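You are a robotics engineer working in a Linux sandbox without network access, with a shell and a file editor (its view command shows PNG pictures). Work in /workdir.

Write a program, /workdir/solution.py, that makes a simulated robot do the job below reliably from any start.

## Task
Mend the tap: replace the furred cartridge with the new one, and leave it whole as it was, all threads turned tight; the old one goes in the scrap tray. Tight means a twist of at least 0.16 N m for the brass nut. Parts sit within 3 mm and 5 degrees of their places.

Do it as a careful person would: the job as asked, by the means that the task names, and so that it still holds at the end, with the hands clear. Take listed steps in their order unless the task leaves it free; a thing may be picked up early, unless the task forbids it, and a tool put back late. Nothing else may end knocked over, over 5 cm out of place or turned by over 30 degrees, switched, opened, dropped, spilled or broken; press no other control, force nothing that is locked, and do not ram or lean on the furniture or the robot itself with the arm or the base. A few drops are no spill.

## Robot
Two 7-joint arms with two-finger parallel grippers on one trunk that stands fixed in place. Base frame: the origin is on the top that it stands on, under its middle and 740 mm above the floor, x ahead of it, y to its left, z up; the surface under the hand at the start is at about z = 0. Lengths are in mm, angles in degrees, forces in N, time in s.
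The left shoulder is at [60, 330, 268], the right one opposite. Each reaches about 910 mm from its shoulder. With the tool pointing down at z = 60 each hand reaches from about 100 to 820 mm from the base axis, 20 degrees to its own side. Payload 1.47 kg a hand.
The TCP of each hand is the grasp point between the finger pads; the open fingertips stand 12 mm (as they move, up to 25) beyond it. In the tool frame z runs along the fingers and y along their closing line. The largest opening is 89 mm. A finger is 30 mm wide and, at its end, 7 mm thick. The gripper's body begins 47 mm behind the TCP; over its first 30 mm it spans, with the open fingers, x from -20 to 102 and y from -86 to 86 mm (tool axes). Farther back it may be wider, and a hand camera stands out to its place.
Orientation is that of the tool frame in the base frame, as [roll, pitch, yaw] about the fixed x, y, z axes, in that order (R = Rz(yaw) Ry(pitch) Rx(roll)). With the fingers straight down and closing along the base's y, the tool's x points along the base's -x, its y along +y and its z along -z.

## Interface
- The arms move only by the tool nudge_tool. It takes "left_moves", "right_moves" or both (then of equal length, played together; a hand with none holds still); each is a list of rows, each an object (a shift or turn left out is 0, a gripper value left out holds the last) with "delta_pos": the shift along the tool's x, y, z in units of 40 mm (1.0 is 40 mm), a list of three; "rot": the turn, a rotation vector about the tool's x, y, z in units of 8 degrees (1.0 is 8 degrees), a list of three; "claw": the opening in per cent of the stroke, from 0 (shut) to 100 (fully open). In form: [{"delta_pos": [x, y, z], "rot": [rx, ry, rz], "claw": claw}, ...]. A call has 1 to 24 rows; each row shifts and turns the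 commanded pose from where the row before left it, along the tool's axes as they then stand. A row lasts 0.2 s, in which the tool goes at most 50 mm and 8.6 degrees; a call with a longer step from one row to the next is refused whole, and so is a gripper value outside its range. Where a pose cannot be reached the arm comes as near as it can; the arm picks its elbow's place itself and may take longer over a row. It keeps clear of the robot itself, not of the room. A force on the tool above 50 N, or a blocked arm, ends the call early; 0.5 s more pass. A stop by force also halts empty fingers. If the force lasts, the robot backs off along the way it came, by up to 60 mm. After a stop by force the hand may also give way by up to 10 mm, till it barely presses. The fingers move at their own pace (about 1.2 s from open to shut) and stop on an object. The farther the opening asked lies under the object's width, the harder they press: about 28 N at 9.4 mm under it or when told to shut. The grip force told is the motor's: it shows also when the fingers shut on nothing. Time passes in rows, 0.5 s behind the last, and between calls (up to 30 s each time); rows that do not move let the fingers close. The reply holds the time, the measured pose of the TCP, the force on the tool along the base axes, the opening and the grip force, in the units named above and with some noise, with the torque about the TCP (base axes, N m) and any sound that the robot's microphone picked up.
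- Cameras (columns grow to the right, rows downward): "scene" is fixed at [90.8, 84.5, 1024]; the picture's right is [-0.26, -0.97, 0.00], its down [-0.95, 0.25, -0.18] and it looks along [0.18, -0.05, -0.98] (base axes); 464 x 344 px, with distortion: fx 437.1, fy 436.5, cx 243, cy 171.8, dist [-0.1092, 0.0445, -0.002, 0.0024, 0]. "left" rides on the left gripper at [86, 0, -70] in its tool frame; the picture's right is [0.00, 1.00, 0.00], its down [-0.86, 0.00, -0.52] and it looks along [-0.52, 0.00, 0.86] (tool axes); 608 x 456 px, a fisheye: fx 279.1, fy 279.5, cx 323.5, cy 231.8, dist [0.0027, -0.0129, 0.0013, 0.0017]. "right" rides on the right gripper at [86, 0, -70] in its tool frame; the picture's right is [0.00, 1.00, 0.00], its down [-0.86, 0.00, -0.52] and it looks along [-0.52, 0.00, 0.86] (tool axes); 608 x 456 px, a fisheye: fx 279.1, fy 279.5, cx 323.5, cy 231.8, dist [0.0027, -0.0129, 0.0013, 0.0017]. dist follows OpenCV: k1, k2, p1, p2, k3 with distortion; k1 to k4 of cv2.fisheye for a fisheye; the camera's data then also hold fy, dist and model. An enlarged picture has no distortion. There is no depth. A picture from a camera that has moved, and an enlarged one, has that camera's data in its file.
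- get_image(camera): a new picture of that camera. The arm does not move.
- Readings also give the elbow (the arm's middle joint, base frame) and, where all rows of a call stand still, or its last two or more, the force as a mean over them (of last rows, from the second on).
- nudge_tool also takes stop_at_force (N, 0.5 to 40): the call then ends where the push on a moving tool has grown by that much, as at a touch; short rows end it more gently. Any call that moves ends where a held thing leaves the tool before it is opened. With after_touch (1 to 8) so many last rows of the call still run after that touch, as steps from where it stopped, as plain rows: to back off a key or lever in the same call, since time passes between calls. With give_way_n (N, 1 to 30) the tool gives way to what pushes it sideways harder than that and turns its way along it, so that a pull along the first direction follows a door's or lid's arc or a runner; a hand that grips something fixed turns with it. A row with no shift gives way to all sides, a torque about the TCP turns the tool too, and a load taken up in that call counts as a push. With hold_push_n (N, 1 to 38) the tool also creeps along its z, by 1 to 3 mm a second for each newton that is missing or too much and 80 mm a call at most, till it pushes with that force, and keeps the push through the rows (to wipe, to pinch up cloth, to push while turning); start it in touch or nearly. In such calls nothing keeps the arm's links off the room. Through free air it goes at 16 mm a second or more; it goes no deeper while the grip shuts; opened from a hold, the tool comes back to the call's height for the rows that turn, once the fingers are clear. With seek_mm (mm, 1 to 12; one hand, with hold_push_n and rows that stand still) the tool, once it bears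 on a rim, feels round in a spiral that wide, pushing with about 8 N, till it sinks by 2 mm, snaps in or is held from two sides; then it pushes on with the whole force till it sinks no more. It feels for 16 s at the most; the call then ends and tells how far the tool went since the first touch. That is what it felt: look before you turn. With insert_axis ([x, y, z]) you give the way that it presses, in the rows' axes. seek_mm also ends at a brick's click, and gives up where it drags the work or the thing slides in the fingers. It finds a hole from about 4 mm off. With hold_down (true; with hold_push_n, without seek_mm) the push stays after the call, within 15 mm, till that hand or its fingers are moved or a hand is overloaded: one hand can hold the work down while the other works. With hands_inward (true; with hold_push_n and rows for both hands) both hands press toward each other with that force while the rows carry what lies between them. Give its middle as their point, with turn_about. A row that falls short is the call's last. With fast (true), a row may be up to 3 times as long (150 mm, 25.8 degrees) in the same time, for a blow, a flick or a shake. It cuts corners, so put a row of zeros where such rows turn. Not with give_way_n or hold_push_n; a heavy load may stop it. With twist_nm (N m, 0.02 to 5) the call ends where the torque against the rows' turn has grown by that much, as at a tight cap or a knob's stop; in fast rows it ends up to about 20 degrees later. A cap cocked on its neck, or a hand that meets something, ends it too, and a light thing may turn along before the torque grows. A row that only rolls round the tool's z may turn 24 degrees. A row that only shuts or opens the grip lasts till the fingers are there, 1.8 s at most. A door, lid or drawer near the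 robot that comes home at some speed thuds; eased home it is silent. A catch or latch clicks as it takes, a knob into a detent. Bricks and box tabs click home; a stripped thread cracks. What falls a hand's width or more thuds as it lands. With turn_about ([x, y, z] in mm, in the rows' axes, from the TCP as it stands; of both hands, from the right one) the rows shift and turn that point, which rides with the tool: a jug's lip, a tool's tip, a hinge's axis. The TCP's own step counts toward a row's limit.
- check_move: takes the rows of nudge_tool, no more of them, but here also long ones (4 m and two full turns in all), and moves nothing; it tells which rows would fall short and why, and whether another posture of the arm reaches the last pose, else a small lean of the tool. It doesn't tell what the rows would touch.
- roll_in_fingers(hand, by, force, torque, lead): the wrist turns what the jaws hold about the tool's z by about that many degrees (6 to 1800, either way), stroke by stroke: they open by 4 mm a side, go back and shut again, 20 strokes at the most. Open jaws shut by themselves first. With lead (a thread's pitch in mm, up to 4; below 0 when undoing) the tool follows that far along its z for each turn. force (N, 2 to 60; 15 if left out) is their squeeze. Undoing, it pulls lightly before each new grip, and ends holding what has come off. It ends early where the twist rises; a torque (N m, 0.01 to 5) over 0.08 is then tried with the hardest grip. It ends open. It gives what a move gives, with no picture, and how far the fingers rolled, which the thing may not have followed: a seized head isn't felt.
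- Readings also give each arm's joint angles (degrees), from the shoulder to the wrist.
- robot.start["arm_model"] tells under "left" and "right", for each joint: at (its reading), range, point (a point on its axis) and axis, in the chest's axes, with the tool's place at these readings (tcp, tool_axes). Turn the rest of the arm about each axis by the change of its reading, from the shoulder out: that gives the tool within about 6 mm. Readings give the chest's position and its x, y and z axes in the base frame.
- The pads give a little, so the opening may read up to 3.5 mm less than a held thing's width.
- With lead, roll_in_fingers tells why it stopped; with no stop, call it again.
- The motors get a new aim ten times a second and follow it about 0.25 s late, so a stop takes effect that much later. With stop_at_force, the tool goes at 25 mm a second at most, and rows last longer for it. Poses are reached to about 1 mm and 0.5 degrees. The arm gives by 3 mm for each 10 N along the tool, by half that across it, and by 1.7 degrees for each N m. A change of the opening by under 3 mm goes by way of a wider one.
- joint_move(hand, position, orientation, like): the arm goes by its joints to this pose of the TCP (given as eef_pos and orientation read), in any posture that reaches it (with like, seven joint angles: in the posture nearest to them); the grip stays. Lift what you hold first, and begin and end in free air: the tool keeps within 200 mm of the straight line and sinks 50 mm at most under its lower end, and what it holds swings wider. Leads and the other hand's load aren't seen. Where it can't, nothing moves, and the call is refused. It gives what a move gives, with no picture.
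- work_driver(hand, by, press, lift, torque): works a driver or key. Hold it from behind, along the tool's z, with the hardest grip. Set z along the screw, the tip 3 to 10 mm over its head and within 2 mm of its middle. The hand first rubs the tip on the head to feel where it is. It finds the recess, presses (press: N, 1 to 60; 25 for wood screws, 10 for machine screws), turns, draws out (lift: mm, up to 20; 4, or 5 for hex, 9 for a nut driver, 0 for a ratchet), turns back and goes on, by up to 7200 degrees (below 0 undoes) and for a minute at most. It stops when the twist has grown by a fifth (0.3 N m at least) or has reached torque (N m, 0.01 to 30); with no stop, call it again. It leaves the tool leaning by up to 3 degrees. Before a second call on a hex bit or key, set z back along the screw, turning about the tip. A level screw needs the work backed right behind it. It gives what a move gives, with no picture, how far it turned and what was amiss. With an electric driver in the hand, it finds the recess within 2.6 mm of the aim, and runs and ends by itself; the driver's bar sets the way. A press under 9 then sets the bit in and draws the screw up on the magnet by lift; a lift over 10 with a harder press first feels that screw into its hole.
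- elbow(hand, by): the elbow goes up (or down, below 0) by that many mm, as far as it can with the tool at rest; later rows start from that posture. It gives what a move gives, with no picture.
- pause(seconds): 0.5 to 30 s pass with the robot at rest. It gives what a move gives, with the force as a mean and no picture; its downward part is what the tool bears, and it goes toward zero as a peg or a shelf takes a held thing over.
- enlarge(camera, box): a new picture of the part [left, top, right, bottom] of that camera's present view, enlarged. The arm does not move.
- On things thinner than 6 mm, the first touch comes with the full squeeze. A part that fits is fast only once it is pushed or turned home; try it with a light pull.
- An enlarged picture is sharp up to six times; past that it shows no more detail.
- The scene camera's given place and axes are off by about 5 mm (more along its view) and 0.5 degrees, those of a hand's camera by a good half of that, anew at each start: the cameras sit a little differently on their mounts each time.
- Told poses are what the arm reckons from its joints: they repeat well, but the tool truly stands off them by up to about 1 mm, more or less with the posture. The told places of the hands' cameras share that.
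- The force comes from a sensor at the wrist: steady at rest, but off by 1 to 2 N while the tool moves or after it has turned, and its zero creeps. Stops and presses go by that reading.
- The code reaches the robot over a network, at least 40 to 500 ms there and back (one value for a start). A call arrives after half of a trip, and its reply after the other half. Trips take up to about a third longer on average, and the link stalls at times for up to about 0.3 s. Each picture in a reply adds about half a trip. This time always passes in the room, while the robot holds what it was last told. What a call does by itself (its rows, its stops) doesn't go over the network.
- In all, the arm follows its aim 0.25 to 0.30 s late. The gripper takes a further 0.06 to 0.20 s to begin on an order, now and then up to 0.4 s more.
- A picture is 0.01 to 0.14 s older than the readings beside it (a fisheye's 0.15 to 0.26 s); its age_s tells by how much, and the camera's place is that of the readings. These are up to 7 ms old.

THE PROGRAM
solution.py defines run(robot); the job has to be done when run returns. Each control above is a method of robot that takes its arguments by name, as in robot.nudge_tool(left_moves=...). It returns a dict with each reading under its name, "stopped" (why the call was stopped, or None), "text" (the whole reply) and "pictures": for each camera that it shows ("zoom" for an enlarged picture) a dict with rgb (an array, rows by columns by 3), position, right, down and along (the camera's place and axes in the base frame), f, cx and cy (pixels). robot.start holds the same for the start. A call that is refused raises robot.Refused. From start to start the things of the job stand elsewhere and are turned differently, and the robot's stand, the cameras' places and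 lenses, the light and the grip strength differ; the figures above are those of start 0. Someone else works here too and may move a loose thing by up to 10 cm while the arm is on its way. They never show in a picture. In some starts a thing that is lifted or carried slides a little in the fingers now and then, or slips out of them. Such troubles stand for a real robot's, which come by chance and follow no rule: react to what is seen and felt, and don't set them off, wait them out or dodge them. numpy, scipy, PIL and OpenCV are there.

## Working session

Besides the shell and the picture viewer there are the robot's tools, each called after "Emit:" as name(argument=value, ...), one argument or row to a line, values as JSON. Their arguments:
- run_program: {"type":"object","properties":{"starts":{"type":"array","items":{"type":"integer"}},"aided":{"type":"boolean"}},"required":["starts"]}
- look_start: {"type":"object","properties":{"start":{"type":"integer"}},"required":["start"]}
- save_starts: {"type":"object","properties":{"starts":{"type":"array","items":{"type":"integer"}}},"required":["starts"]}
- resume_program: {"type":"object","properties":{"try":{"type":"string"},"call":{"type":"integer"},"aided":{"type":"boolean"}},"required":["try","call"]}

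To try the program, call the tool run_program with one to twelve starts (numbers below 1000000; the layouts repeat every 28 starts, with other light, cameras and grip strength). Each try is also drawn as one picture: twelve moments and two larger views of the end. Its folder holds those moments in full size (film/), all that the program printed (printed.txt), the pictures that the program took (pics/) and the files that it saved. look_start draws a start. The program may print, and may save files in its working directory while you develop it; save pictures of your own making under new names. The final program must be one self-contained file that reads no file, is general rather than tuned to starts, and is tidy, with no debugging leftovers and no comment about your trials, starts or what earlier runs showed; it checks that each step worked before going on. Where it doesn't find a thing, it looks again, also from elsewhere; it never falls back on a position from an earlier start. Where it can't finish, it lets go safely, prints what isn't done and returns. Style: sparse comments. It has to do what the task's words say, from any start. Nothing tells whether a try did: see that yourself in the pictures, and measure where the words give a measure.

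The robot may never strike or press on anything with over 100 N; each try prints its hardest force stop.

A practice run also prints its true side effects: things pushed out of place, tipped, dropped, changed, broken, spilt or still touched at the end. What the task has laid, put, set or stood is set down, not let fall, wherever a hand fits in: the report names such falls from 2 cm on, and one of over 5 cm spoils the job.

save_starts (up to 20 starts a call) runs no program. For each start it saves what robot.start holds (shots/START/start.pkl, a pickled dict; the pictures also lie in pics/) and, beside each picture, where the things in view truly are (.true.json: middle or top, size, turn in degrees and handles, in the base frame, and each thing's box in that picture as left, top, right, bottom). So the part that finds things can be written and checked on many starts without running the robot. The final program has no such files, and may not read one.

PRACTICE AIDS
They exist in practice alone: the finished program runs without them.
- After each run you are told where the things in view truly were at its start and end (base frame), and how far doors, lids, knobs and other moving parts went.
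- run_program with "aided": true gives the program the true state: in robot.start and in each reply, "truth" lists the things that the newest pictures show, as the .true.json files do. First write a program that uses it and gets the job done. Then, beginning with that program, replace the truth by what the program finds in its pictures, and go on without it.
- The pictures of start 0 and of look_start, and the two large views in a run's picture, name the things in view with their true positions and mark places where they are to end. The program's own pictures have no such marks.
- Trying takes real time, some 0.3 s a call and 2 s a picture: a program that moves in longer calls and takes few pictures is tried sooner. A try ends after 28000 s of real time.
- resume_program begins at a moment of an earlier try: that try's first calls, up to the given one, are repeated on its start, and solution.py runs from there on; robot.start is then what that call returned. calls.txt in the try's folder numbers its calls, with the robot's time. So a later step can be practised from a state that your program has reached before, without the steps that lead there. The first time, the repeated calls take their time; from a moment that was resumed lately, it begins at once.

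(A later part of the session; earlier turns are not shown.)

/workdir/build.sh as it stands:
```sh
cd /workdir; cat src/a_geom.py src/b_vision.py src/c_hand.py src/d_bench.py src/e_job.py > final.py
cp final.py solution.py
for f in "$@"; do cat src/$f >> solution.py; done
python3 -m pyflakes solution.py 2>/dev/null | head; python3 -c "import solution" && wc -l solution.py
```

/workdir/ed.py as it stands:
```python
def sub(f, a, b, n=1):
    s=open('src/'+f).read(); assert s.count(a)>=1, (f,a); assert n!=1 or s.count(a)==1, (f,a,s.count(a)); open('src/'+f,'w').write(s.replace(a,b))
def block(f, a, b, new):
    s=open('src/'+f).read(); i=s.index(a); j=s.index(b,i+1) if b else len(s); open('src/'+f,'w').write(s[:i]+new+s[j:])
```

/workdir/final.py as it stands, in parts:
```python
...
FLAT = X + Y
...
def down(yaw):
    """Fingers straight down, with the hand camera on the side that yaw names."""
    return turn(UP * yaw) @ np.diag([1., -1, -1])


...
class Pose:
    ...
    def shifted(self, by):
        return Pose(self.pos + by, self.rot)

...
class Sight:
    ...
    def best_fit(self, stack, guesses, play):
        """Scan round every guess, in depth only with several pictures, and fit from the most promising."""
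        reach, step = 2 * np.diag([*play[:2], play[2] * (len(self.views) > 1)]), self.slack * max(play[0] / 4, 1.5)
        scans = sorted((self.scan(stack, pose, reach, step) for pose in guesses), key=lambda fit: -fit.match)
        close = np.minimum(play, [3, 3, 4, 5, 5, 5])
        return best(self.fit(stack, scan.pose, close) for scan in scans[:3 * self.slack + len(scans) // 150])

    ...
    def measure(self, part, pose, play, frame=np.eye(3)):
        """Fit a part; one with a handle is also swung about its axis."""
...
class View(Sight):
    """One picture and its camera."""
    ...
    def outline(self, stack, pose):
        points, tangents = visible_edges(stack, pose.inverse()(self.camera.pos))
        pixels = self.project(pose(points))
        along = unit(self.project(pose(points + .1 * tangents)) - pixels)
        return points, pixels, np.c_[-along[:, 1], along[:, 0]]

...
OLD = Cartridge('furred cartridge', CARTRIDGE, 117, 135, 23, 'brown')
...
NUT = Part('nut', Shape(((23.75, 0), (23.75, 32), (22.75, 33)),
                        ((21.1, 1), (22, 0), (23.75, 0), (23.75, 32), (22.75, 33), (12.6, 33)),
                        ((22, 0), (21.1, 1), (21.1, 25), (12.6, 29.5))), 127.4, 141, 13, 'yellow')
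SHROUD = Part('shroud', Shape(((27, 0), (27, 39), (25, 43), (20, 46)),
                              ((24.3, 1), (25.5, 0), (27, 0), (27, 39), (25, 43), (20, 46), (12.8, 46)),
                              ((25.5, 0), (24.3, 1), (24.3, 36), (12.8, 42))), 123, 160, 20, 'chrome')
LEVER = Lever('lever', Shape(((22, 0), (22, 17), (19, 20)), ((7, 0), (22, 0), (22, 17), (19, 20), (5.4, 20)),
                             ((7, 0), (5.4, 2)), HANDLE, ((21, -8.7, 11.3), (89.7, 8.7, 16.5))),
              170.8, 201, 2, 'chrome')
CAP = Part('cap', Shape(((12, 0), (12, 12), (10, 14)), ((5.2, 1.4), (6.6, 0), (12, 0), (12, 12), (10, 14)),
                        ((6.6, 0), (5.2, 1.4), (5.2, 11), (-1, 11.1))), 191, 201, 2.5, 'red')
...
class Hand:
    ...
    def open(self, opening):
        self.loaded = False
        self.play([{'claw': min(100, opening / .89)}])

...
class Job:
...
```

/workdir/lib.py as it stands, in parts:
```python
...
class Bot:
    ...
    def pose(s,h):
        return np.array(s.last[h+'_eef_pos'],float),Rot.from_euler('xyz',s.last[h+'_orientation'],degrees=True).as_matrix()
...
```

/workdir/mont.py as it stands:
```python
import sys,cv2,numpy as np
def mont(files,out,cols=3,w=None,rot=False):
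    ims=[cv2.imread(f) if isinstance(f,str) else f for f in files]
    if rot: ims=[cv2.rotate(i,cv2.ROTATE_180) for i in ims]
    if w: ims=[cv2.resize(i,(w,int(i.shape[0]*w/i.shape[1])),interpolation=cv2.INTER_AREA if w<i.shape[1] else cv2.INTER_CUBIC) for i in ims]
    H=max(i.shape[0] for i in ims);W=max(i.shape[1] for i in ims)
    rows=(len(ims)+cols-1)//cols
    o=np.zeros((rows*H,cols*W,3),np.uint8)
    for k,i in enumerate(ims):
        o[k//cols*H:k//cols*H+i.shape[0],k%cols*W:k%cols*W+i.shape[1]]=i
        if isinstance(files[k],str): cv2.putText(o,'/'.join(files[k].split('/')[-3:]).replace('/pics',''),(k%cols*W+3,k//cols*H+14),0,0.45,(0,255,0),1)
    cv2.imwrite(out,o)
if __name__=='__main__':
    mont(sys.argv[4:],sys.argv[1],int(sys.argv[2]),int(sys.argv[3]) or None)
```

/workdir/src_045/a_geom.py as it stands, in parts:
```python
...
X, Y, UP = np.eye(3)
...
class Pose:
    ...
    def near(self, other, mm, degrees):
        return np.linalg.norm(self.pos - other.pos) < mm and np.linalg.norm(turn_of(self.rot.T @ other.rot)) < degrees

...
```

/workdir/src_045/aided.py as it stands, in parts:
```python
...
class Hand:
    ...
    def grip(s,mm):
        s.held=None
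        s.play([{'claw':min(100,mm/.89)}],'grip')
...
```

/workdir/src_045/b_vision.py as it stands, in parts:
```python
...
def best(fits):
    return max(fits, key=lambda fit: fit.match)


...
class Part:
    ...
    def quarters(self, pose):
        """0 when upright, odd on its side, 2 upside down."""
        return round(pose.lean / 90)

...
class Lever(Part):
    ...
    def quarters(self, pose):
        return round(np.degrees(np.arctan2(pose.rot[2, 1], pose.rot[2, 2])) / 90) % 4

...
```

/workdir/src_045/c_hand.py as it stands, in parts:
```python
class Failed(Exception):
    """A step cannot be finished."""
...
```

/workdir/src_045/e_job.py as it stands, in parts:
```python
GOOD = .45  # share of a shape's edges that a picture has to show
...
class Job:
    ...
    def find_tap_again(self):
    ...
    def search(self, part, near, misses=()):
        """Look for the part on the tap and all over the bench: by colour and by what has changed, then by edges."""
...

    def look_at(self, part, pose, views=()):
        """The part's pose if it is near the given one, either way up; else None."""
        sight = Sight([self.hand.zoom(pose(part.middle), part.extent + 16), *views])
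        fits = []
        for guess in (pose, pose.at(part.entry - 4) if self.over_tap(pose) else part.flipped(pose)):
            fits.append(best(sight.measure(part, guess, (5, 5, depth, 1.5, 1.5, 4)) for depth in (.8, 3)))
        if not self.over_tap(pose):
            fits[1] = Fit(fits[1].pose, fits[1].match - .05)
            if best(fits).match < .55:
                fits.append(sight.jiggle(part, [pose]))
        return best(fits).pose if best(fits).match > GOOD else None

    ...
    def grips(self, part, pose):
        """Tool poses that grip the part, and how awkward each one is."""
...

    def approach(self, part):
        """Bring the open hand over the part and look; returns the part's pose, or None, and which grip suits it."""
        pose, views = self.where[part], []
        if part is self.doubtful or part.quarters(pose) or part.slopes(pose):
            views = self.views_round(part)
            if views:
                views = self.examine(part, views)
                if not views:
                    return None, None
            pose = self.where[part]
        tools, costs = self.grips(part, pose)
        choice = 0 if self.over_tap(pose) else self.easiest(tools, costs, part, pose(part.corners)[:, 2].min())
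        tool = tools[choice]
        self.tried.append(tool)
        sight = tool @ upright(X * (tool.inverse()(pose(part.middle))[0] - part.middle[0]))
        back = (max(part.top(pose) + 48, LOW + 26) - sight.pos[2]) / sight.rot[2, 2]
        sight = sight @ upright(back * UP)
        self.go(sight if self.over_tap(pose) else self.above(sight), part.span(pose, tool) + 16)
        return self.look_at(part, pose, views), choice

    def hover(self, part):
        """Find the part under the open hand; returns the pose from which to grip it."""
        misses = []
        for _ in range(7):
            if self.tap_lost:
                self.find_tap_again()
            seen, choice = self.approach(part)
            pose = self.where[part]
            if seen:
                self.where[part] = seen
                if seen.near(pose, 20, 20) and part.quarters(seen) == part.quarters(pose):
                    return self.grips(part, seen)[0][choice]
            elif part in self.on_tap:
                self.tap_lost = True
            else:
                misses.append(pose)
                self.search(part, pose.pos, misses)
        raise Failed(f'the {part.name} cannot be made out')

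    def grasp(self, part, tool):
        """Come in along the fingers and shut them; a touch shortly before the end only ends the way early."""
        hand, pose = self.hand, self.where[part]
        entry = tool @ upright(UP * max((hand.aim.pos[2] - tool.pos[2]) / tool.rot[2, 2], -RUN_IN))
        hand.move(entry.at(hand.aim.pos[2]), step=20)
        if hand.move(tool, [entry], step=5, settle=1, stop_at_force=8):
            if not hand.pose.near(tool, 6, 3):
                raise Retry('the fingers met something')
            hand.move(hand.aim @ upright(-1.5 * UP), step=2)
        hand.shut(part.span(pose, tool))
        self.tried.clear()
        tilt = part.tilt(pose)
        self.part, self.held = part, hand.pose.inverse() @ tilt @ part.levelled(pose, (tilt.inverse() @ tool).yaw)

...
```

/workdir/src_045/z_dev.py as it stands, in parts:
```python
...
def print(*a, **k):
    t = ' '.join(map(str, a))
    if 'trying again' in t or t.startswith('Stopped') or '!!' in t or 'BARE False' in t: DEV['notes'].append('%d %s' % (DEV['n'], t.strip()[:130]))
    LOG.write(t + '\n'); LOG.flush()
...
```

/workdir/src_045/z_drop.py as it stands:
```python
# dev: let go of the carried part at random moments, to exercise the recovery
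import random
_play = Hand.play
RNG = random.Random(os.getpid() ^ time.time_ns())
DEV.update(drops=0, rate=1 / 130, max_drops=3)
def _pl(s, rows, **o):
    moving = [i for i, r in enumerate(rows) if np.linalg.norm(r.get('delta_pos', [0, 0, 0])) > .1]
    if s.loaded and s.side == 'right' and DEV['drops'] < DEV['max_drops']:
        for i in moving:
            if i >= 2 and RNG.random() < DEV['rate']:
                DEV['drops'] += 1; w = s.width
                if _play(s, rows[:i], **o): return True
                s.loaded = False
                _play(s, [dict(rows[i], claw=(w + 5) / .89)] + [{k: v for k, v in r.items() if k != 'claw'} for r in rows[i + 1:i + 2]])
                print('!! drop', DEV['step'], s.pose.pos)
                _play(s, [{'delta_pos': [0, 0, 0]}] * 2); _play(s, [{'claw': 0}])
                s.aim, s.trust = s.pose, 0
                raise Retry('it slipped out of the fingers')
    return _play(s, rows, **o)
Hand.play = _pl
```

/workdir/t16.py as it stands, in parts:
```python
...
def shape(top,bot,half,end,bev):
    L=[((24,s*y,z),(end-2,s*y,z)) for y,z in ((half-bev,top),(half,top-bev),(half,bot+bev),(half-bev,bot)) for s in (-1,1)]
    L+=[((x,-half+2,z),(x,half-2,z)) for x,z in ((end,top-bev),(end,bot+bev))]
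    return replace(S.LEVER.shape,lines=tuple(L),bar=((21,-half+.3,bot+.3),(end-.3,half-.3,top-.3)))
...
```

View /workdir/v/a.png

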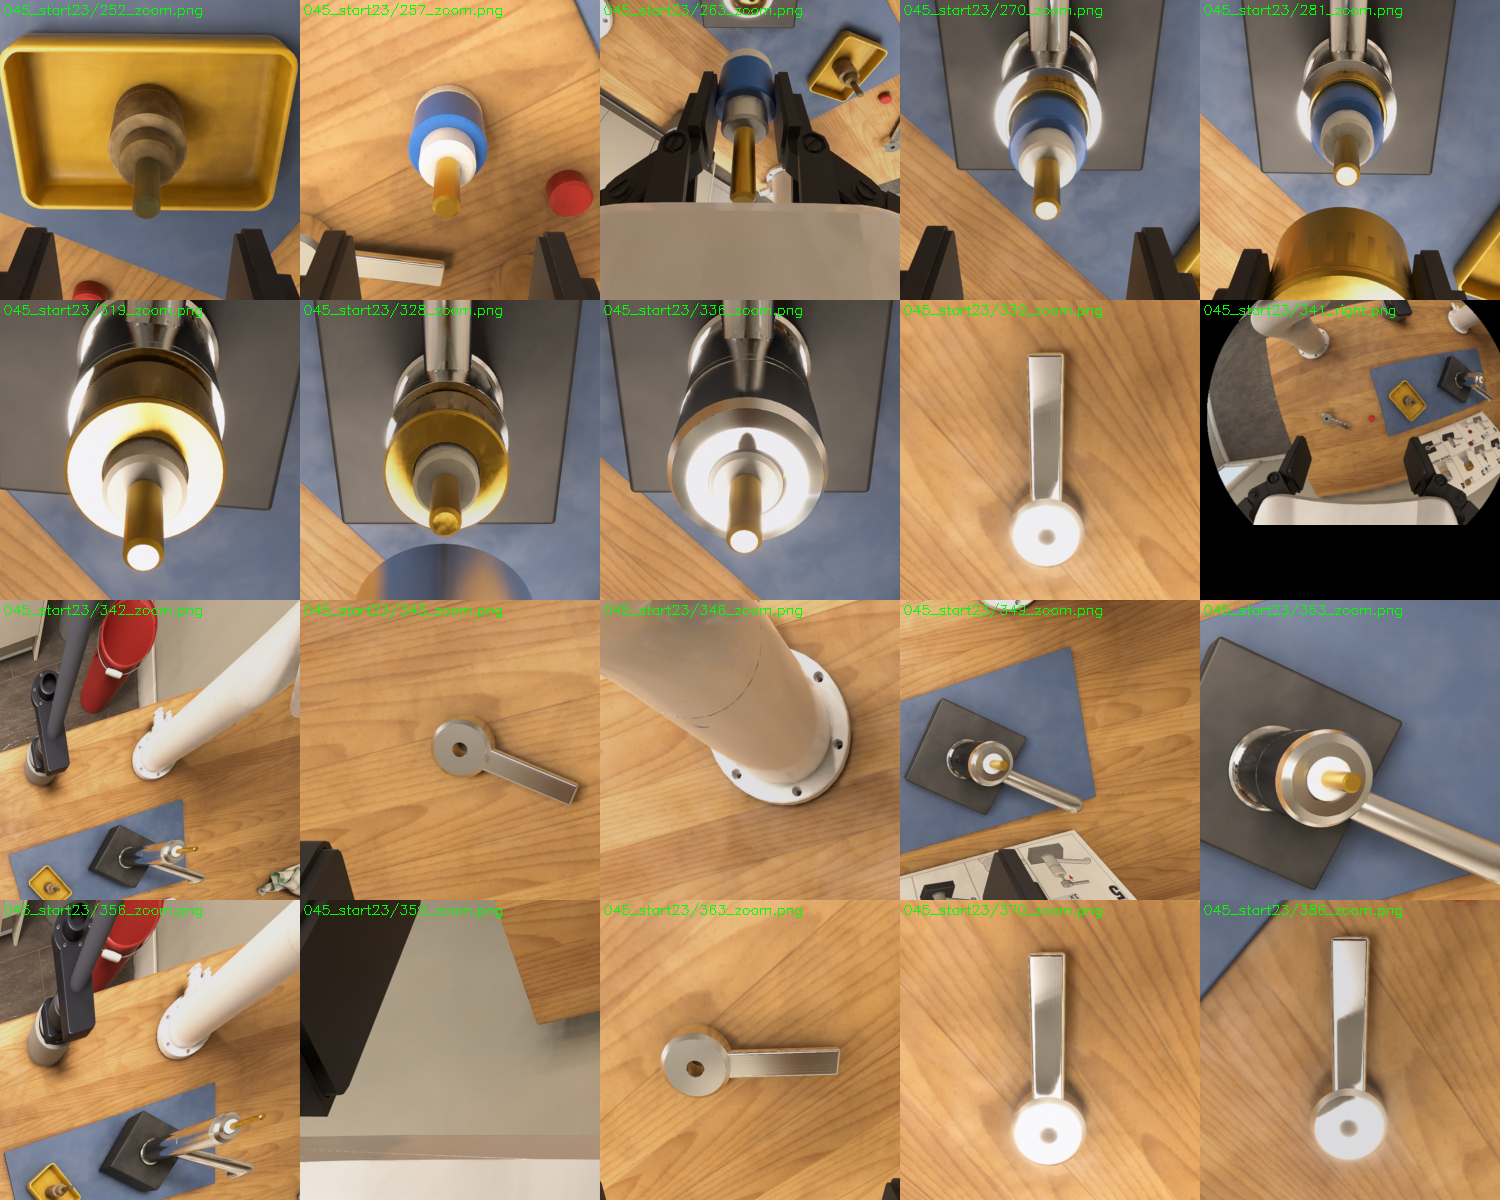

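```bash
cd /workdir && cat > rp.py <<'E'
# replay the survey of a try from its pictures; gives job with the calibrated mount error
import sys, glob, json, os
import numpy as np, cv2
from final import *
def load(f, err=np.zeros(6)):
    d = json.load(open(f[:-4] + '.json')); d['rgb'] = cv2.imread(f)[..., ::-1]; return View(d, err)
class H:
    mount_error = np.zeros(6); aim = Pose(np.array([300.,0,400]), down(180))
    def move(self, *a, **k): return False
def survey(folder):
    job = Job.__new__(Job); job.hand = hand = H(); job.spare = H()
    job.on_tap = [OLD, NUT, SHROUD, LEVER, CAP]; job.where = {}
    job.strays, job.tried, job.blocked = [], [], []; job.sight_errors = [0.]
    job.bench = job.tap = job.tray = job.part = job.held = job.doubtful = None; job.tap_lost, job.far_edge = False, np.inf
    wide = iter(sorted(glob.glob(f'runs/{folder}/pics/*_right.png'))[1:]); close = iter(sorted(glob.glob(f'runs/{folder}/pics/*_zoom.png')))
    hand.picture = lambda: load(next(wide), hand.mount_error); hand.zoom = lambda *a: load(next(close), hand.mount_error)
    job.survey()
    return job
def pic(job, folder, name): return load(f'runs/{folder}/pics/{name}.png', job.hand.mount_error)
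def centre(view, z):
    h, w = view.rgb.shape[:2]
    ray = view.camera.rot @ np.r_[(np.array([w, h]) / 2 - view.centre) / view.focal, 1]
    return view.camera.pos + ray * (z - view.camera.pos[2]) / ray[2]
def draw(view, stack, pose):
    im = np.ascontiguousarray(view.rgb[..., ::-1]).copy()
    for p in view.outline(stack, pose)[1]: cv2.circle(im, tuple(int(v) for v in p), 1, (0,255,0), -1)
    return im
E
cat > t44.py <<'E'
from rp import *
from mont import mont
F='045_start23'; job = survey(F); print(job.hand.mount_error.round(2), job.tap.pos)
ims=[]
for n in ('165_zoom','339_zoom','343_zoom','351_zoom','357_zoom','363_zoom','367_zoom','370_zoom','380_zoom','386_zoom'):
    try: v = pic(job, F, n)
    except Exception as e: print(n, e); continue
    c = centre(v, 10)
    rests = [r.shifted(c*FLAT) for r in LEVER.rests(False)]
    f = v.best_fit(LEVER.stack, rests, (20,20,5,5,5,5))
    g = v.measure(LEVER, f.pose, (5,5,3,1.5,1.5,4))
    print(n, c.round(1), f.pose.pos.round(1), round(f.pose.yaw,1), round(f.pose.lean,1), round(f.match,2), '|', g.pose.pos.round(1), round(g.pose.lean,1), round(g.match,2))
    ims.append(draw(v, LEVER.stack, g.pose))
mont(ims, 'v/a.png', 4, 400)
E
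python3 t44.py
```

```text
[ 2.31  0.22 -3.02 -0.06 -0.14 -0.11] [327.16765236 192.2146475    0.        ]
165_zoom [ 354.7 -348.7   10. ] [ 323.7 -372.5   -2. ] 47.9 1.2 0.15 | [ 321.1 -374.6   -6.7] 2.1 0.18
339_zoom [ 381.5 -316.    10. ] [ 349.4 -351.6   11.1] 50.1 179.3 0.32 | [ 350.1 -351.7   11.3] 178.7 0.48
343_zoom [ 349.6 -361.1   10. ] [ 349.9 -351.8   -1.5] 49.1 0.7 0.51 | [ 349.8 -351.8   -1.4] 0.7 0.63
351_zoom [ 388.8 -203.7   10. ] [ 400.5 -193.    -8.2] -47.5 1.1 0.14 | [ 400.9 -191.7   -7.5] 0.8 0.14
357_zoom [ 345.1 -347.    10. ] [ 3.500e+02 -3.508e+02 -3.000e-01] 49.4 0.5 0.59 | [ 3.499e+02 -3.508e+02 -3.000e-01] 0.6 0.7
363_zoom [ 366.5 -318.9   10. ] [ 351.1 -350.8   -0.9] 48.7 0.7 0.49 | [ 351.1 -350.7   -0.9] 0.6 0.68
367_zoom [ 377.  -331.1   10. ] [ 350.8 -350.2   -0.8] 54.2 0.5 0.48 | [ 351.  -350.3   -0.5] 0.3 0.59
370_zoom [ 380.6 -315.8   10. ] [ 349.6 -351.5   11.5] 48.6 178.4 0.29 | [ 350.4 -352.    11.3] 179.9 0.51
380_zoom [ 230.4 -317.3   10. ] [ 213.8 -330.1   14.7] -99.7 177.2 0.22 | [ 213.  -331.2   15.2] 175.2 0.26
386_zoom [ 308.6 -219.2   10. ] [ 282.5 -249.6   -2.6] 48.6 2.5 0.29 | [ 281.6 -251.    -5.3] 1.6 0.46
```

View /workdir/v/a.png

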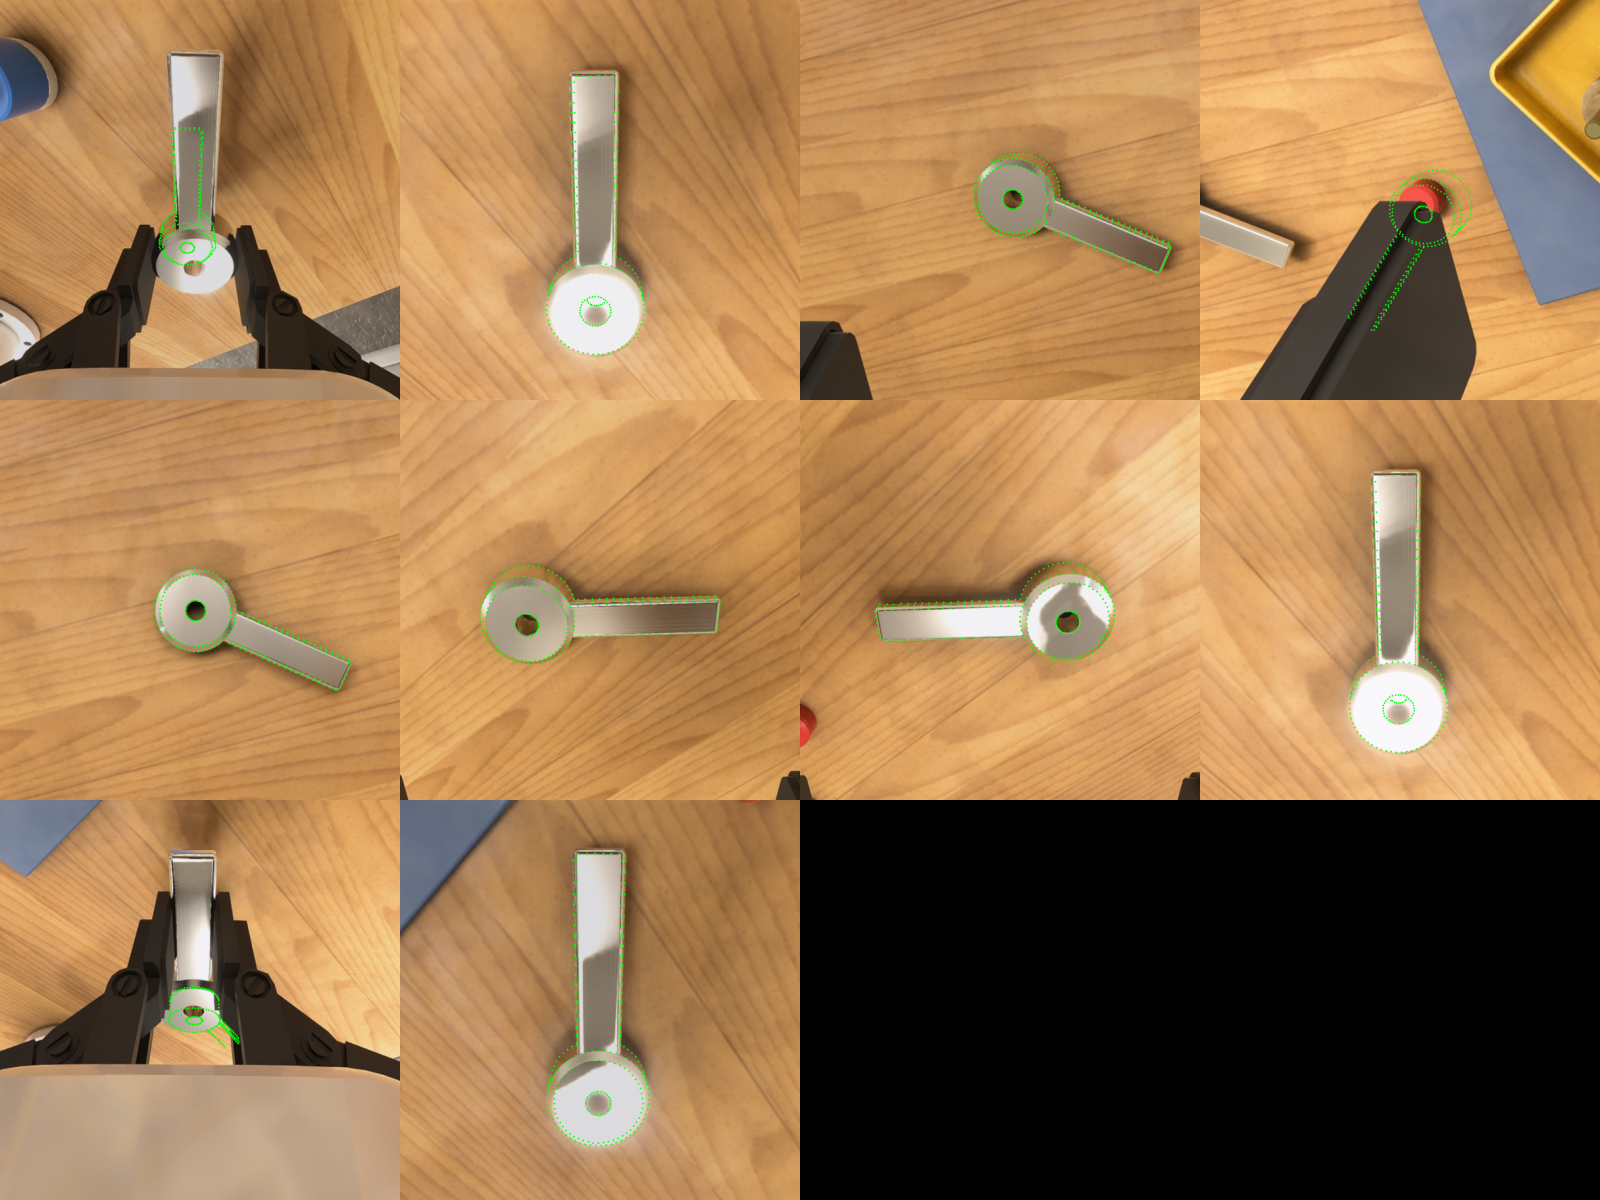

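```bash
cd /workdir && cat > t45.py <<'E'
import glob, re, collections, numpy as np
res = collections.defaultdict(list)
for f in sorted(glob.glob('runs/0[34]*/log.txt')):
    fits = []; step=''
    for line in open(f):
        m = re.search(r'fit n=(\d+) .* match ([\d.]+)', line)
        if m: fits.append((int(m[1]), float(m[2])))
        m = re.search(r'(SEEN|HELD) (furred cartridge|new cartridge|\w+) (.*)', line)
        if m and fits:
            n = fits[-1][0]; b = max(x for k, x in fits if k == n)
            z = re.search(r'\[\s*([-\d.]+)\s+([-\d.]+)\s+([-\d.]+)', m[3])
            where = 'hand' if m[1]=='HELD' else 'none' if m[3].startswith('None') else 'tap' if z and float(z[3])>100 else 'bench'
            res[m[2], where].append((b, f[5:-8]))
for k in sorted(res):
    v = sorted(res[k]); a = np.array([x for x, _ in v])
    print(k, len(a), np.percentile(a, [0, 5, 25, 50]).round(2), v[:4] if k[1] != 'none' else v[-5:])
E
python3 t45.py
```

```text
('cap', 'bench') 57 [0.55 0.76 0.83 0.9 ] [(0.55, '033_start141'), (0.62, '033_start141'), (0.69, '037_start199'), (0.78, '034_start176')]
('cap', 'hand') 116 [0.55 0.7  0.73 0.75] [(0.55, '037_start199'), (0.68, '034_start176'), (0.68, '034_start179'), (0.69, '034_start173')]
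('cap', 'none') 5 [0.02 0.02 0.03 0.04] [(0.02, '034_start168'), (0.03, '041_start241'), (0.04, '041_start230'), (0.38, '033_start141'), (0.4, '033_start141')]
('cap', 'tap') 90 [0.69 0.74 0.78 0.8 ] [(0.69, '034_start173'), (0.71, '030_start117'), (0.72, '032_start117'), (0.74, '034_start179')]
('furred cartridge', 'bench') 44 [0.56 0.57 0.6  0.62] [(0.56, '034_start173'), (0.56, '041_start227'), (0.57, '034_start176'), (0.57, '041_start227')]
('furred cartridge', 'hand') 33 [0.5  0.53 0.58 0.6 ] [(0.5, '034_start173'), (0.52, '033_start144'), (0.54, '041_start237'), (0.55, '033_start141')]
('furred cartridge', 'tap') 34 [0.48 0.5  0.54 0.56] [(0.48, '041_start238'), (0.49, '033_start141'), (0.5, '033_start144'), (0.5, '034_start173')]
('lever', 'bench') 227 [0.48 0.52 0.59 0.63] [(0.48, '030_start115'), (0.48, '030_start117'), (0.48, '030_start118'), (0.49, '030_start114')]
('lever', 'hand') 221 [0.32 0.51 0.59 0.63] [(0.32, '041_start233'), (0.35, '030_start117'), (0.37, '030_start119'), (0.39, '030_start112')]
('lever', 'none') 13 [0.07 0.09 0.11 0.25] [(0.27, '033_start141'), (0.28, '032_start121'), (0.33, '041_start237'), (0.39, '032_start123'), (0.4, '032_start123')]
('lever', 'tap') 194 [0.53 0.59 0.64 0.66] [(0.53, '033_start148'), (0.54, '034_start173'), (0.55, '032_start123'), (0.56, '033_start141')]
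('new cartridge', 'bench') 53 [0.53 0.61 0.68 0.77] [(0.53, '041_start239'), (0.57, '041_start239'), (0.61, '033_start141'), (0.61, '034_start172')]
('new cartridge', 'hand') 62 [0.18 0.59 0.64 0.67] [(0.18, '040_start15'), (0.49, '034_start173'), (0.58, '034_start176'), (0.59, '033_start141')]
('new cartridge', 'tap') 55 [0.55 0.62 0.64 0.69] [(0.55, '033_start141'), (0.61, '034_start173'), (0.62, '033_start140'), (0.62, '033_start148')]
('nut', 'bench') 58 [0.5  0.66 0.77 0.82] [(0.5, '034_start178'), (0.63, '034_start178'), (0.63, '041_start225'), (0.67, '041_start225')]
('nut', 'hand') 79 [0.51 0.61 0.71 0.75] [(0.51, '033_start149'), (0.57, '034_start174'), (0.58, '041_start225'), (0.6, '041_start230')]
('nut', 'none') 2 [0.05 0.06 0.08 0.12] [(0.05, '033_start143'), (0.19, '041_start225')]
('nut', 'tap') 69 [0.57 0.6  0.63 0.65] [(0.57, '034_start173'), (0.59, '033_start145'), (0.6, '034_start174'), (0.6, '041_start238')]
('shroud', 'bench') 57 [0.61 0.65 0.68 0.73] [(0.61, '034_start172'), (0.63, '033_start144'), (0.65, '033_start141'), (0.65, '034_start169')]
('shroud', 'hand') 82 [0.53 0.59 0.64 0.67] [(0.53, '034_start170'), (0.57, '034_start173'), (0.58, '034_start170'), (0.58, '034_start178')]
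('shroud', 'tap') 68 [0.52 0.58 0.61 0.63] [(0.52, '041_start225'), (0.55, '033_start141'), (0.56, '034_start173'), (0.57, '034_start173')]
```

```bash
cd /workdir && cat > t46.py <<'E'
from rp import *
import sys
for F in sys.argv[1:]:
    F = F[5:]
    try: job = survey(F)
    except Exception as e: print(F, 'survey', e); continue
    out = []
    for f in sorted(glob.glob(f'runs/{F}/pics/*_zoom.png'))[7:]:
        v = load(f, job.hand.mount_error); n = int(os.path.basename(f)[:3])
        if np.linalg.norm((v.camera.pos - job.tap.pos) * FLAT) > 130 or v.camera.pos[2] > 345: continue
        ms = {}
        for part in (OLD, NUT, SHROUD, LEVER, CAP):
            seat = job.tap.shifted(UP * part.seat)
            mid = seat(part.middle)
            if np.linalg.norm(centre(v, mid[2]) - mid) > 9: continue
            ms[part.name] = max(v.measure(part, seat, (5, 5, d, 1.5, 1.5, 4)).match for d in (.8, 3))
        if ms:
            k = max(ms, key=ms.get); out.append(f'{n}:{k[:3]} {ms[k]:.2f}')
    print(F, ' '.join(out), flush=True)
E
(timeout 550 python3 t46.py runs/044* > /tmp/a.txt &  timeout 550 python3 t46.py runs/045* > /tmp/b.txt; wait); cat /tmp/a.txt /tmp/b.txt
```

```text
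044_start252 32:cap 0.82 51:lev 0.66 71:shr 0.68 90:nut 0.65 141:fur 0.60 175:fur 0.68 186:fur 0.74 230:nut 0.68 240:nut 0.67 247:shr 0.66 258:fur 0.37 277:fur 0.12 283:cap 0.88
044_start253 94:cap 0.84 131:shr 0.60 149:nut 0.69 197:fur 0.58 231:fur 0.62 242:fur 0.65 283:nut 0.67 293:nut 0.64 300:shr 0.54 331:nut 0.21 337:cap 0.73
044_start254 32:cap 0.81 53:lev 0.71 73:shr 0.66 92:nut 0.66 141:fur 0.59 170:nut 0.29 177:fur 0.72 187:cap 0.24 229:nut 0.65 239:nut 0.66 247:shr 0.65 265:lev 0.71 276:fur 0.10 285:cap 0.83 289:lev 0.68
044_start255 33:cap 0.78 52:lev 0.70 72:shr 0.62 92:nut 0.63 142:fur 0.54 172:nut 0.28 182:fur 0.69 192:cap 0.23 235:nut 0.68 245:nut 0.64 253:shr 0.63 264:fur 0.38 271:lev 0.67 282:fur 0.09 288:cap 0.78 292:lev 0.67
044_start256 83:cap 0.77 120:shr 0.63 138:nut 0.63 193:fur 0.55 230:fur 0.65 239:fur 0.70 279:nut 0.65 288:nut 0.62 296:shr 0.60 347:nut 0.26 357:cap 0.75
044_start257 31:cap 0.75 50:lev 0.66 74:shr 0.66 93:nut 0.61 144:fur 0.53 172:nut 0.26 179:fur 0.66 189:cap 0.25 230:nut 0.66 240:nut 0.61 247:shr 0.60 266:lev 0.64 277:cap 0.15 289:cap 0.78 293:lev 0.34
044_start258 31:cap 0.84 71:shr 0.66 90:nut 0.65 139:fur 0.59 176:fur 0.70 186:fur 0.75 227:nut 0.67 237:nut 0.66 245:shr 0.65 300:nut 0.25 306:cap 0.82
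044_start259 32:cap 0.80 76:shr 0.62 225:nut 0.65 272:fur 0.50 309:fur 0.66 319:fur 0.67 356:nut 0.64 365:nut 0.61 373:shr 0.60 401:nut 0.18 411:cap 0.81
044_start260 31:cap 0.86 73:shr 0.70 92:nut 0.64 141:fur 0.62 176:fur 0.70 186:fur 0.76 228:nut 0.68 239:nut 0.66 246:shr 0.64 276:nut 0.24 282:cap 0.84
044_start261 33:cap 0.81 74:shr 0.63 93:nut 0.64 144:fur 0.55 179:fur 0.62 297:fur 0.62 335:nut 0.63 344:nut 0.59 352:shr 0.59 363:shr 0.52 383:fur 0.11 389:cap 0.82
044_start264 36:cap 0.75 82:shr 0.59 103:nut 0.63 153:fur 0.57 198:fur 0.59 209:fur 0.66 250:nut 0.63 260:nut 0.53 267:shr 0.57 296:nut 0.24 303:cap 0.78
044_start265 32:cap 0.78 72:shr 0.69 93:nut 0.62 144:fur 0.57 172:lev 0.13 179:fur 0.67 190:fur 0.72 229:nut 0.68 246:shr 0.67 300:nut 0.26 306:cap 0.76
045_start18 31:cap 0.82 71:shr 0.65 90:nut 0.67 142:fur 0.56 193:fur 0.63 204:fur 0.69 245:nut 0.66 254:nut 0.63 262:shr 0.59 291:nut 0.24 298:cap 0.84
045_start19 31:cap 0.78 71:shr 0.69 90:nut 0.66 140:fur 0.57 175:fur 0.69 185:fur 0.75 226:nut 0.67 236:nut 0.65 244:shr 0.63 273:fur 0.18 280:cap 0.80
045_start20 32:cap 0.80 74:shr 0.66 95:nut 0.62 156:fur 0.59 195:fur 0.66 228:fur 0.72 268:nut 0.67 277:nut 0.61 285:shr 0.62 315:nut 0.24 322:cap 0.81
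045_start21 33:cap 0.80 76:shr 0.67 95:nut 0.65 146:fur 0.54 183:fur 0.65 194:fur 0.73 234:nut 0.66 244:nut 0.65 252:shr 0.59 289:nut 0.23 299:cap 0.78
045_start22 38:cap 0.86 102:shr 0.64 121:nut 0.69 167:fur 0.53 202:fur 0.64 212:fur 0.66 252:nut 0.68 262:nut 0.64 269:shr 0.63 298:shr 0.16 305:cap 0.85
045_start23 96:cap 0.76 172:shr 0.66 189:nut 0.66 237:fur 0.48 270:fur 0.57 281:fur 0.64 319:nut 0.66 328:nut 0.67 336:shr 0.57 412:shr 0.15 418:cap 0.73
045_start24 32:cap 0.83 51:lev 0.64 71:shr 0.68 93:nut 0.64 142:fur 0.56 172:nut 0.26 179:fur 0.67 189:cap 0.25 230:nut 0.69 240:nut 0.66 248:shr 0.67 266:lev 0.66 279:fur 0.10 286:cap 0.85 289:lev 0.63
045_start25 33:cap 0.79 72:shr 0.60 91:nut 0.61 169:fur 0.56 204:fur 0.65 214:fur 0.71 255:nut 0.64 265:nut 0.62 272:shr 0.63 301:nut 0.21 308:cap 0.81
045_start26 32:cap 0.86 73:shr 0.64 92:nut 0.64 158:fur 0.29 174:fur 0.56 208:fur 0.63 219:fur 0.68 259:nut 0.67 268:nut 0.63 276:shr 0.56 305:nut 0.22 312:cap 0.79
045_start27 87:cap 0.80 123:shr 0.64 141:nut 0.63 190:fur 0.55 224:fur 0.68 233:fur 0.76 275:nut 0.68 285:nut 0.64 292:shr 0.68 321:nut 0.22 341:cap 0.81
```

```bash
cd /workdir && cat > e15.py <<'E'
from ed import sub, block
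f = 'e_job.py'
sub(f, "    def look_at(self, part, pose, views=()):", "    def look_at(self, part, pose, views=(), enough=GOOD):")
sub(f, "        return best(fits).pose if best(fits).match > GOOD else None", "        return best(fits).pose if best(fits).match > enough else None")
sub(f, "    def approach(self, part):", "    def approach(self, part, enough):")
sub(f, """        tool = tools[choice]
        self.tried.append(tool)
        sight =""", """        tool = tools[choice]
        self.tried.append(tool)
        sight =""")
sub(f, """        return self.look_at(part, pose, views), choice
""", """        seen = self.look_at(part, pose, views, enough)
        # Glare on the lever is no reason for another grip.
        if part is LEVER and not views and not (seen and seen.near(pose, 20, 20)):
            self.tried.pop()
        return seen, choice
""")
block(f, "    def hover(self, part):", "    def grasp(self, part, tool):", '''    def hover(self, part):
        """Find the part under the open hand; returns the pose from which to grip it."""
        refound = []
        for _ in range(7):
            if self.tap_lost:
                self.find_tap_again()
            seen, choice = self.approach(part, GOOD - .04 * min(len(refound), 2))
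            pose = self.where[part]
            if seen:
                self.where[part] = seen
                if seen.near(pose, 20, 20) and part.quarters(seen) == part.quarters(pose):
                    return self.grips(part, seen)[0][choice]
                continue
            if part in self.on_tap:
                self.find_tap_again()
            else:
                self.search(part, pose.pos, misses=refound)
            refound.append(self.where[part])
        raise Failed(f'the {part.name} cannot be made out')

''')
E
python3 e15.py && sh build.sh && grep -n "approach\|look_at\|def hover" src/z_dev.py src/z_drop.py; cat src/z_dev.py | head -120
```

```text
1602 solution.py
src/z_dev.py:65:_wrap(Job, 'look_at', lambda s, r, part, pose, *a: print('   SEEN', part.name, r and r(part.middle), r and 'yaw %.1f lean %.1f' % (r.yaw, r.lean), _true(part)))


# ---- development logging ----
import os, time, traceback
np.set_printoptions(precision=2, suppress=True, linewidth=200)
_print = print
def print(*a, **k):
    t = ' '.join(map(str, a))
    if 'trying again' in t or t.startswith('Stopped') or '!!' in t or 'BARE False' in t: DEV['notes'].append('%d %s' % (DEV['n'], t.strip()[:130]))
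    LOG.write(t + '\n'); LOG.flush()
LOG = open('log.txt', 'w')
DEV = dict(notes=[], truth={}, clock=0, n=0, depth=0, last={})
NAMES = {'cap': 'lever cap', 'lever': 'tap lever', 'shroud': 'chrome shroud', 'nut': 'brass nut'}
def _true(part):
    t = DEV['truth'].get(NAMES.get(part.name, part.name))
    return 'true %s yaw %s tilt %s @%.0f' % (t['centre'], t['yaw'], t['tilt'], t['at']) if t else ''
class Spy:
    def __init__(s, r): s.r, s.start, s.Refused = r, r.start, r.Refused
    def __getattr__(s, name):
        def call(**k):
            r = getattr(s.r, name)(**k); DEV['n'] += 1; DEV['clock'] = r.get('clock', DEV['clock'])
            for t in r.get('truth') or []:
                if 'centre' in t:
                    o = DEV['truth'].get(t['name'])
                    if o and np.linalg.norm(np.subtract(o['centre'], t['centre'])) > 6 and t['name'] != DEV.get('held'): print('      !! moved', t['name'], o['centre'], t['centre'], t['tilt'])
                    DEV['truth'][t['name']] = dict(t, at=DEV['clock'])
            if name == 'check_move' and 'short' in r['text']: print('      check:', r['text'][:140])
            return r
        return call
def _wrap(cls, name, after=None, before=None):
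    f = getattr(cls, name)
    def g(self, *a, **k):
        if before: before(self, *a, **k)
        r = f(self, *a, **k)
        if after: after(self, r, *a, **k)
        return r
    setattr(cls, name, g)
_read = Hand.read
def _rd(s, r):
    _read(s, r)
    if not hasattr(s, 'aim'): return
    extra = [l[:230] for l in r['text'].split('\n') if not l.startswith(('left_', 'right_', 'chest', 'clock', 'right joints', 'left joints'))]
    print('%3d %6.1f %s' % (DEV['n'], r['clock'], s.side[0]), s.pose.pos, 'e', s.pose.pos - s.aim.pos, 'yaw %.1f lean %.1f' % (s.pose.yaw, 180 - s.pose.lean), 'F', s.force, 'M', s.moment, 'w', s.width, 'J7 %d' % s.wrist, ' | '.join(extra).replace('the force on the tool changed by as much as was asked; the commanded pose now lies on', 'FORCE')[:260])
Hand.read = _rd
def _fit(v, r, stack, *a, **k):
    if DEV['depth']: return
    print('      fit n=%d pos %s lean %.1f yaw %.1f match %.2f' % (DEV['n'], r.pose.pos, r.pose.lean, r.pose.yaw, r.match))
    key = DEV['n']; im, best = DEV['last'].get(key, (None, -1))
    if r.match <= best: return
    DEV['last'] = {key: (None, r.match)}
    v = v.views[0]; im = v.rgb[..., ::-1].copy(); _, px, n = v.outline(stack, r.pose); g, w = v.nearest_edges(px, n, 2)
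    for p, gg, ww in zip(px, g, w): cv2.circle(im, tuple(int(c) for c in np.rint(p * 8)), 12, (0, 255, 0) if ww > .5 and abs(gg) < 1.2 else (255, 0, 255), -1, cv2.LINE_AA, 3)
    cv2.putText(im, '%d %s %.2f' % (key, DEV.get('step', ''), r.match), (3, 24), 0, .8, (0, 255, 255), 2)
    cv2.imwrite('fit_%03d.jpg' % key, im)
_wrap(Sight, 'fit', _fit)
def _in(*a, **k): DEV['depth'] += 1
def _out(v, r, stack, *a, **k): DEV['depth'] -= 1; _fit(v, r, stack)
_wrap(Sight, 'best_fit', _out, _in)
_wrap(Sight, 'measure', lambda v, r, part, *a, **k: _out(v, r, part.stack), _in)
for _n in 'survey calibrate take park scrap mount tip_up turn_over align_lever find_tap_again search unscrew tighten let_go'.split():
    def _b(s, *a, _n=_n, **k):
        DEV['step'] = _n + ' ' + (a[0].name if a and isinstance(a[0], Part) else ''); print('##', DEV['step'], 'cpu %.0f' % time.process_time())
    _wrap(Job, _n, before=_b)
_wrap(Job, 'calibrate', lambda s, r: print('   CAL', s.hand.mount_error, s.tap.pos, s.tap.yaw, _true(CAP)))
_wrap(Job, 'look_at', lambda s, r, part, pose, *a: print('   SEEN', part.name, r and r(part.middle), r and 'yaw %.1f lean %.1f' % (r.yaw, r.lean), _true(part)))
_wrap(Job, 'look_in_hand', lambda s, r: print('   HELD', s.part.name, r, s.held.pos, turn_of(s.held.rot @ down(0)), _true(s.part)))
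_wrap(Job, 'examine', lambda s, r, part, v: print('   EXAMINED', part.name, len(r), s.where[part](part.middle), 'lean %.1f' % s.where[part].lean, part.slant(s.where[part]), _true(part), 'tray', s.tray.pos, '%.1f' % s.tray.yaw, _true(replace(part, name='scrap tray'))))
_wrap(Job, 'identify_on_tap', lambda s, r, part: print('   ONTAP', part.name, r.pose(part.middle), 'lean %.1f match %.2f' % (r.pose.lean, r.match), _true(part)))
_wrap(Job, 'sight_tap', lambda s, r: print('   TAP', s.tap.pos, '%.1f' % s.tap.yaw))
_wrap(Job, 'sight_tray', lambda s, r: print('   TRAY', s.tray.pos, '%.1f' % s.tray.yaw, r))
_wrap(Job, 'is_bare', lambda s, r, *a: print('   BARE', r, a))
_wrap(Job, 'lower', lambda s, r, part, tool: print('   LOWER', part.name, r, s.hand.pose.pos - tool.pos))
_wrap(Job, 'grasp', lambda s, r, part, tool: DEV.update(held=NAMES.get(part.name, part.name)))
_wrap(Job, 'release', lambda s, r: DEV.update(held=None))
_run = run
def run(robot):
    try: _run(Spy(robot))
    except Exception: print(traceback.format_exc()); DEV['notes'].append('CRASH ' + traceback.format_exc()[-400:])
    _print('\n'.join(DEV['notes'][-14:])); import resource; _print('END', DEV['n'], DEV['clock'], 'MB', resource.getrusage(resource.RUSAGE_SELF).ru_maxrss // 1024)
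```

```bash
cd /workdir && sh build.sh && awk 'length>120' solution.py | wc -l && cp -r src src_046
```

```text
1602 solution.py
0
```

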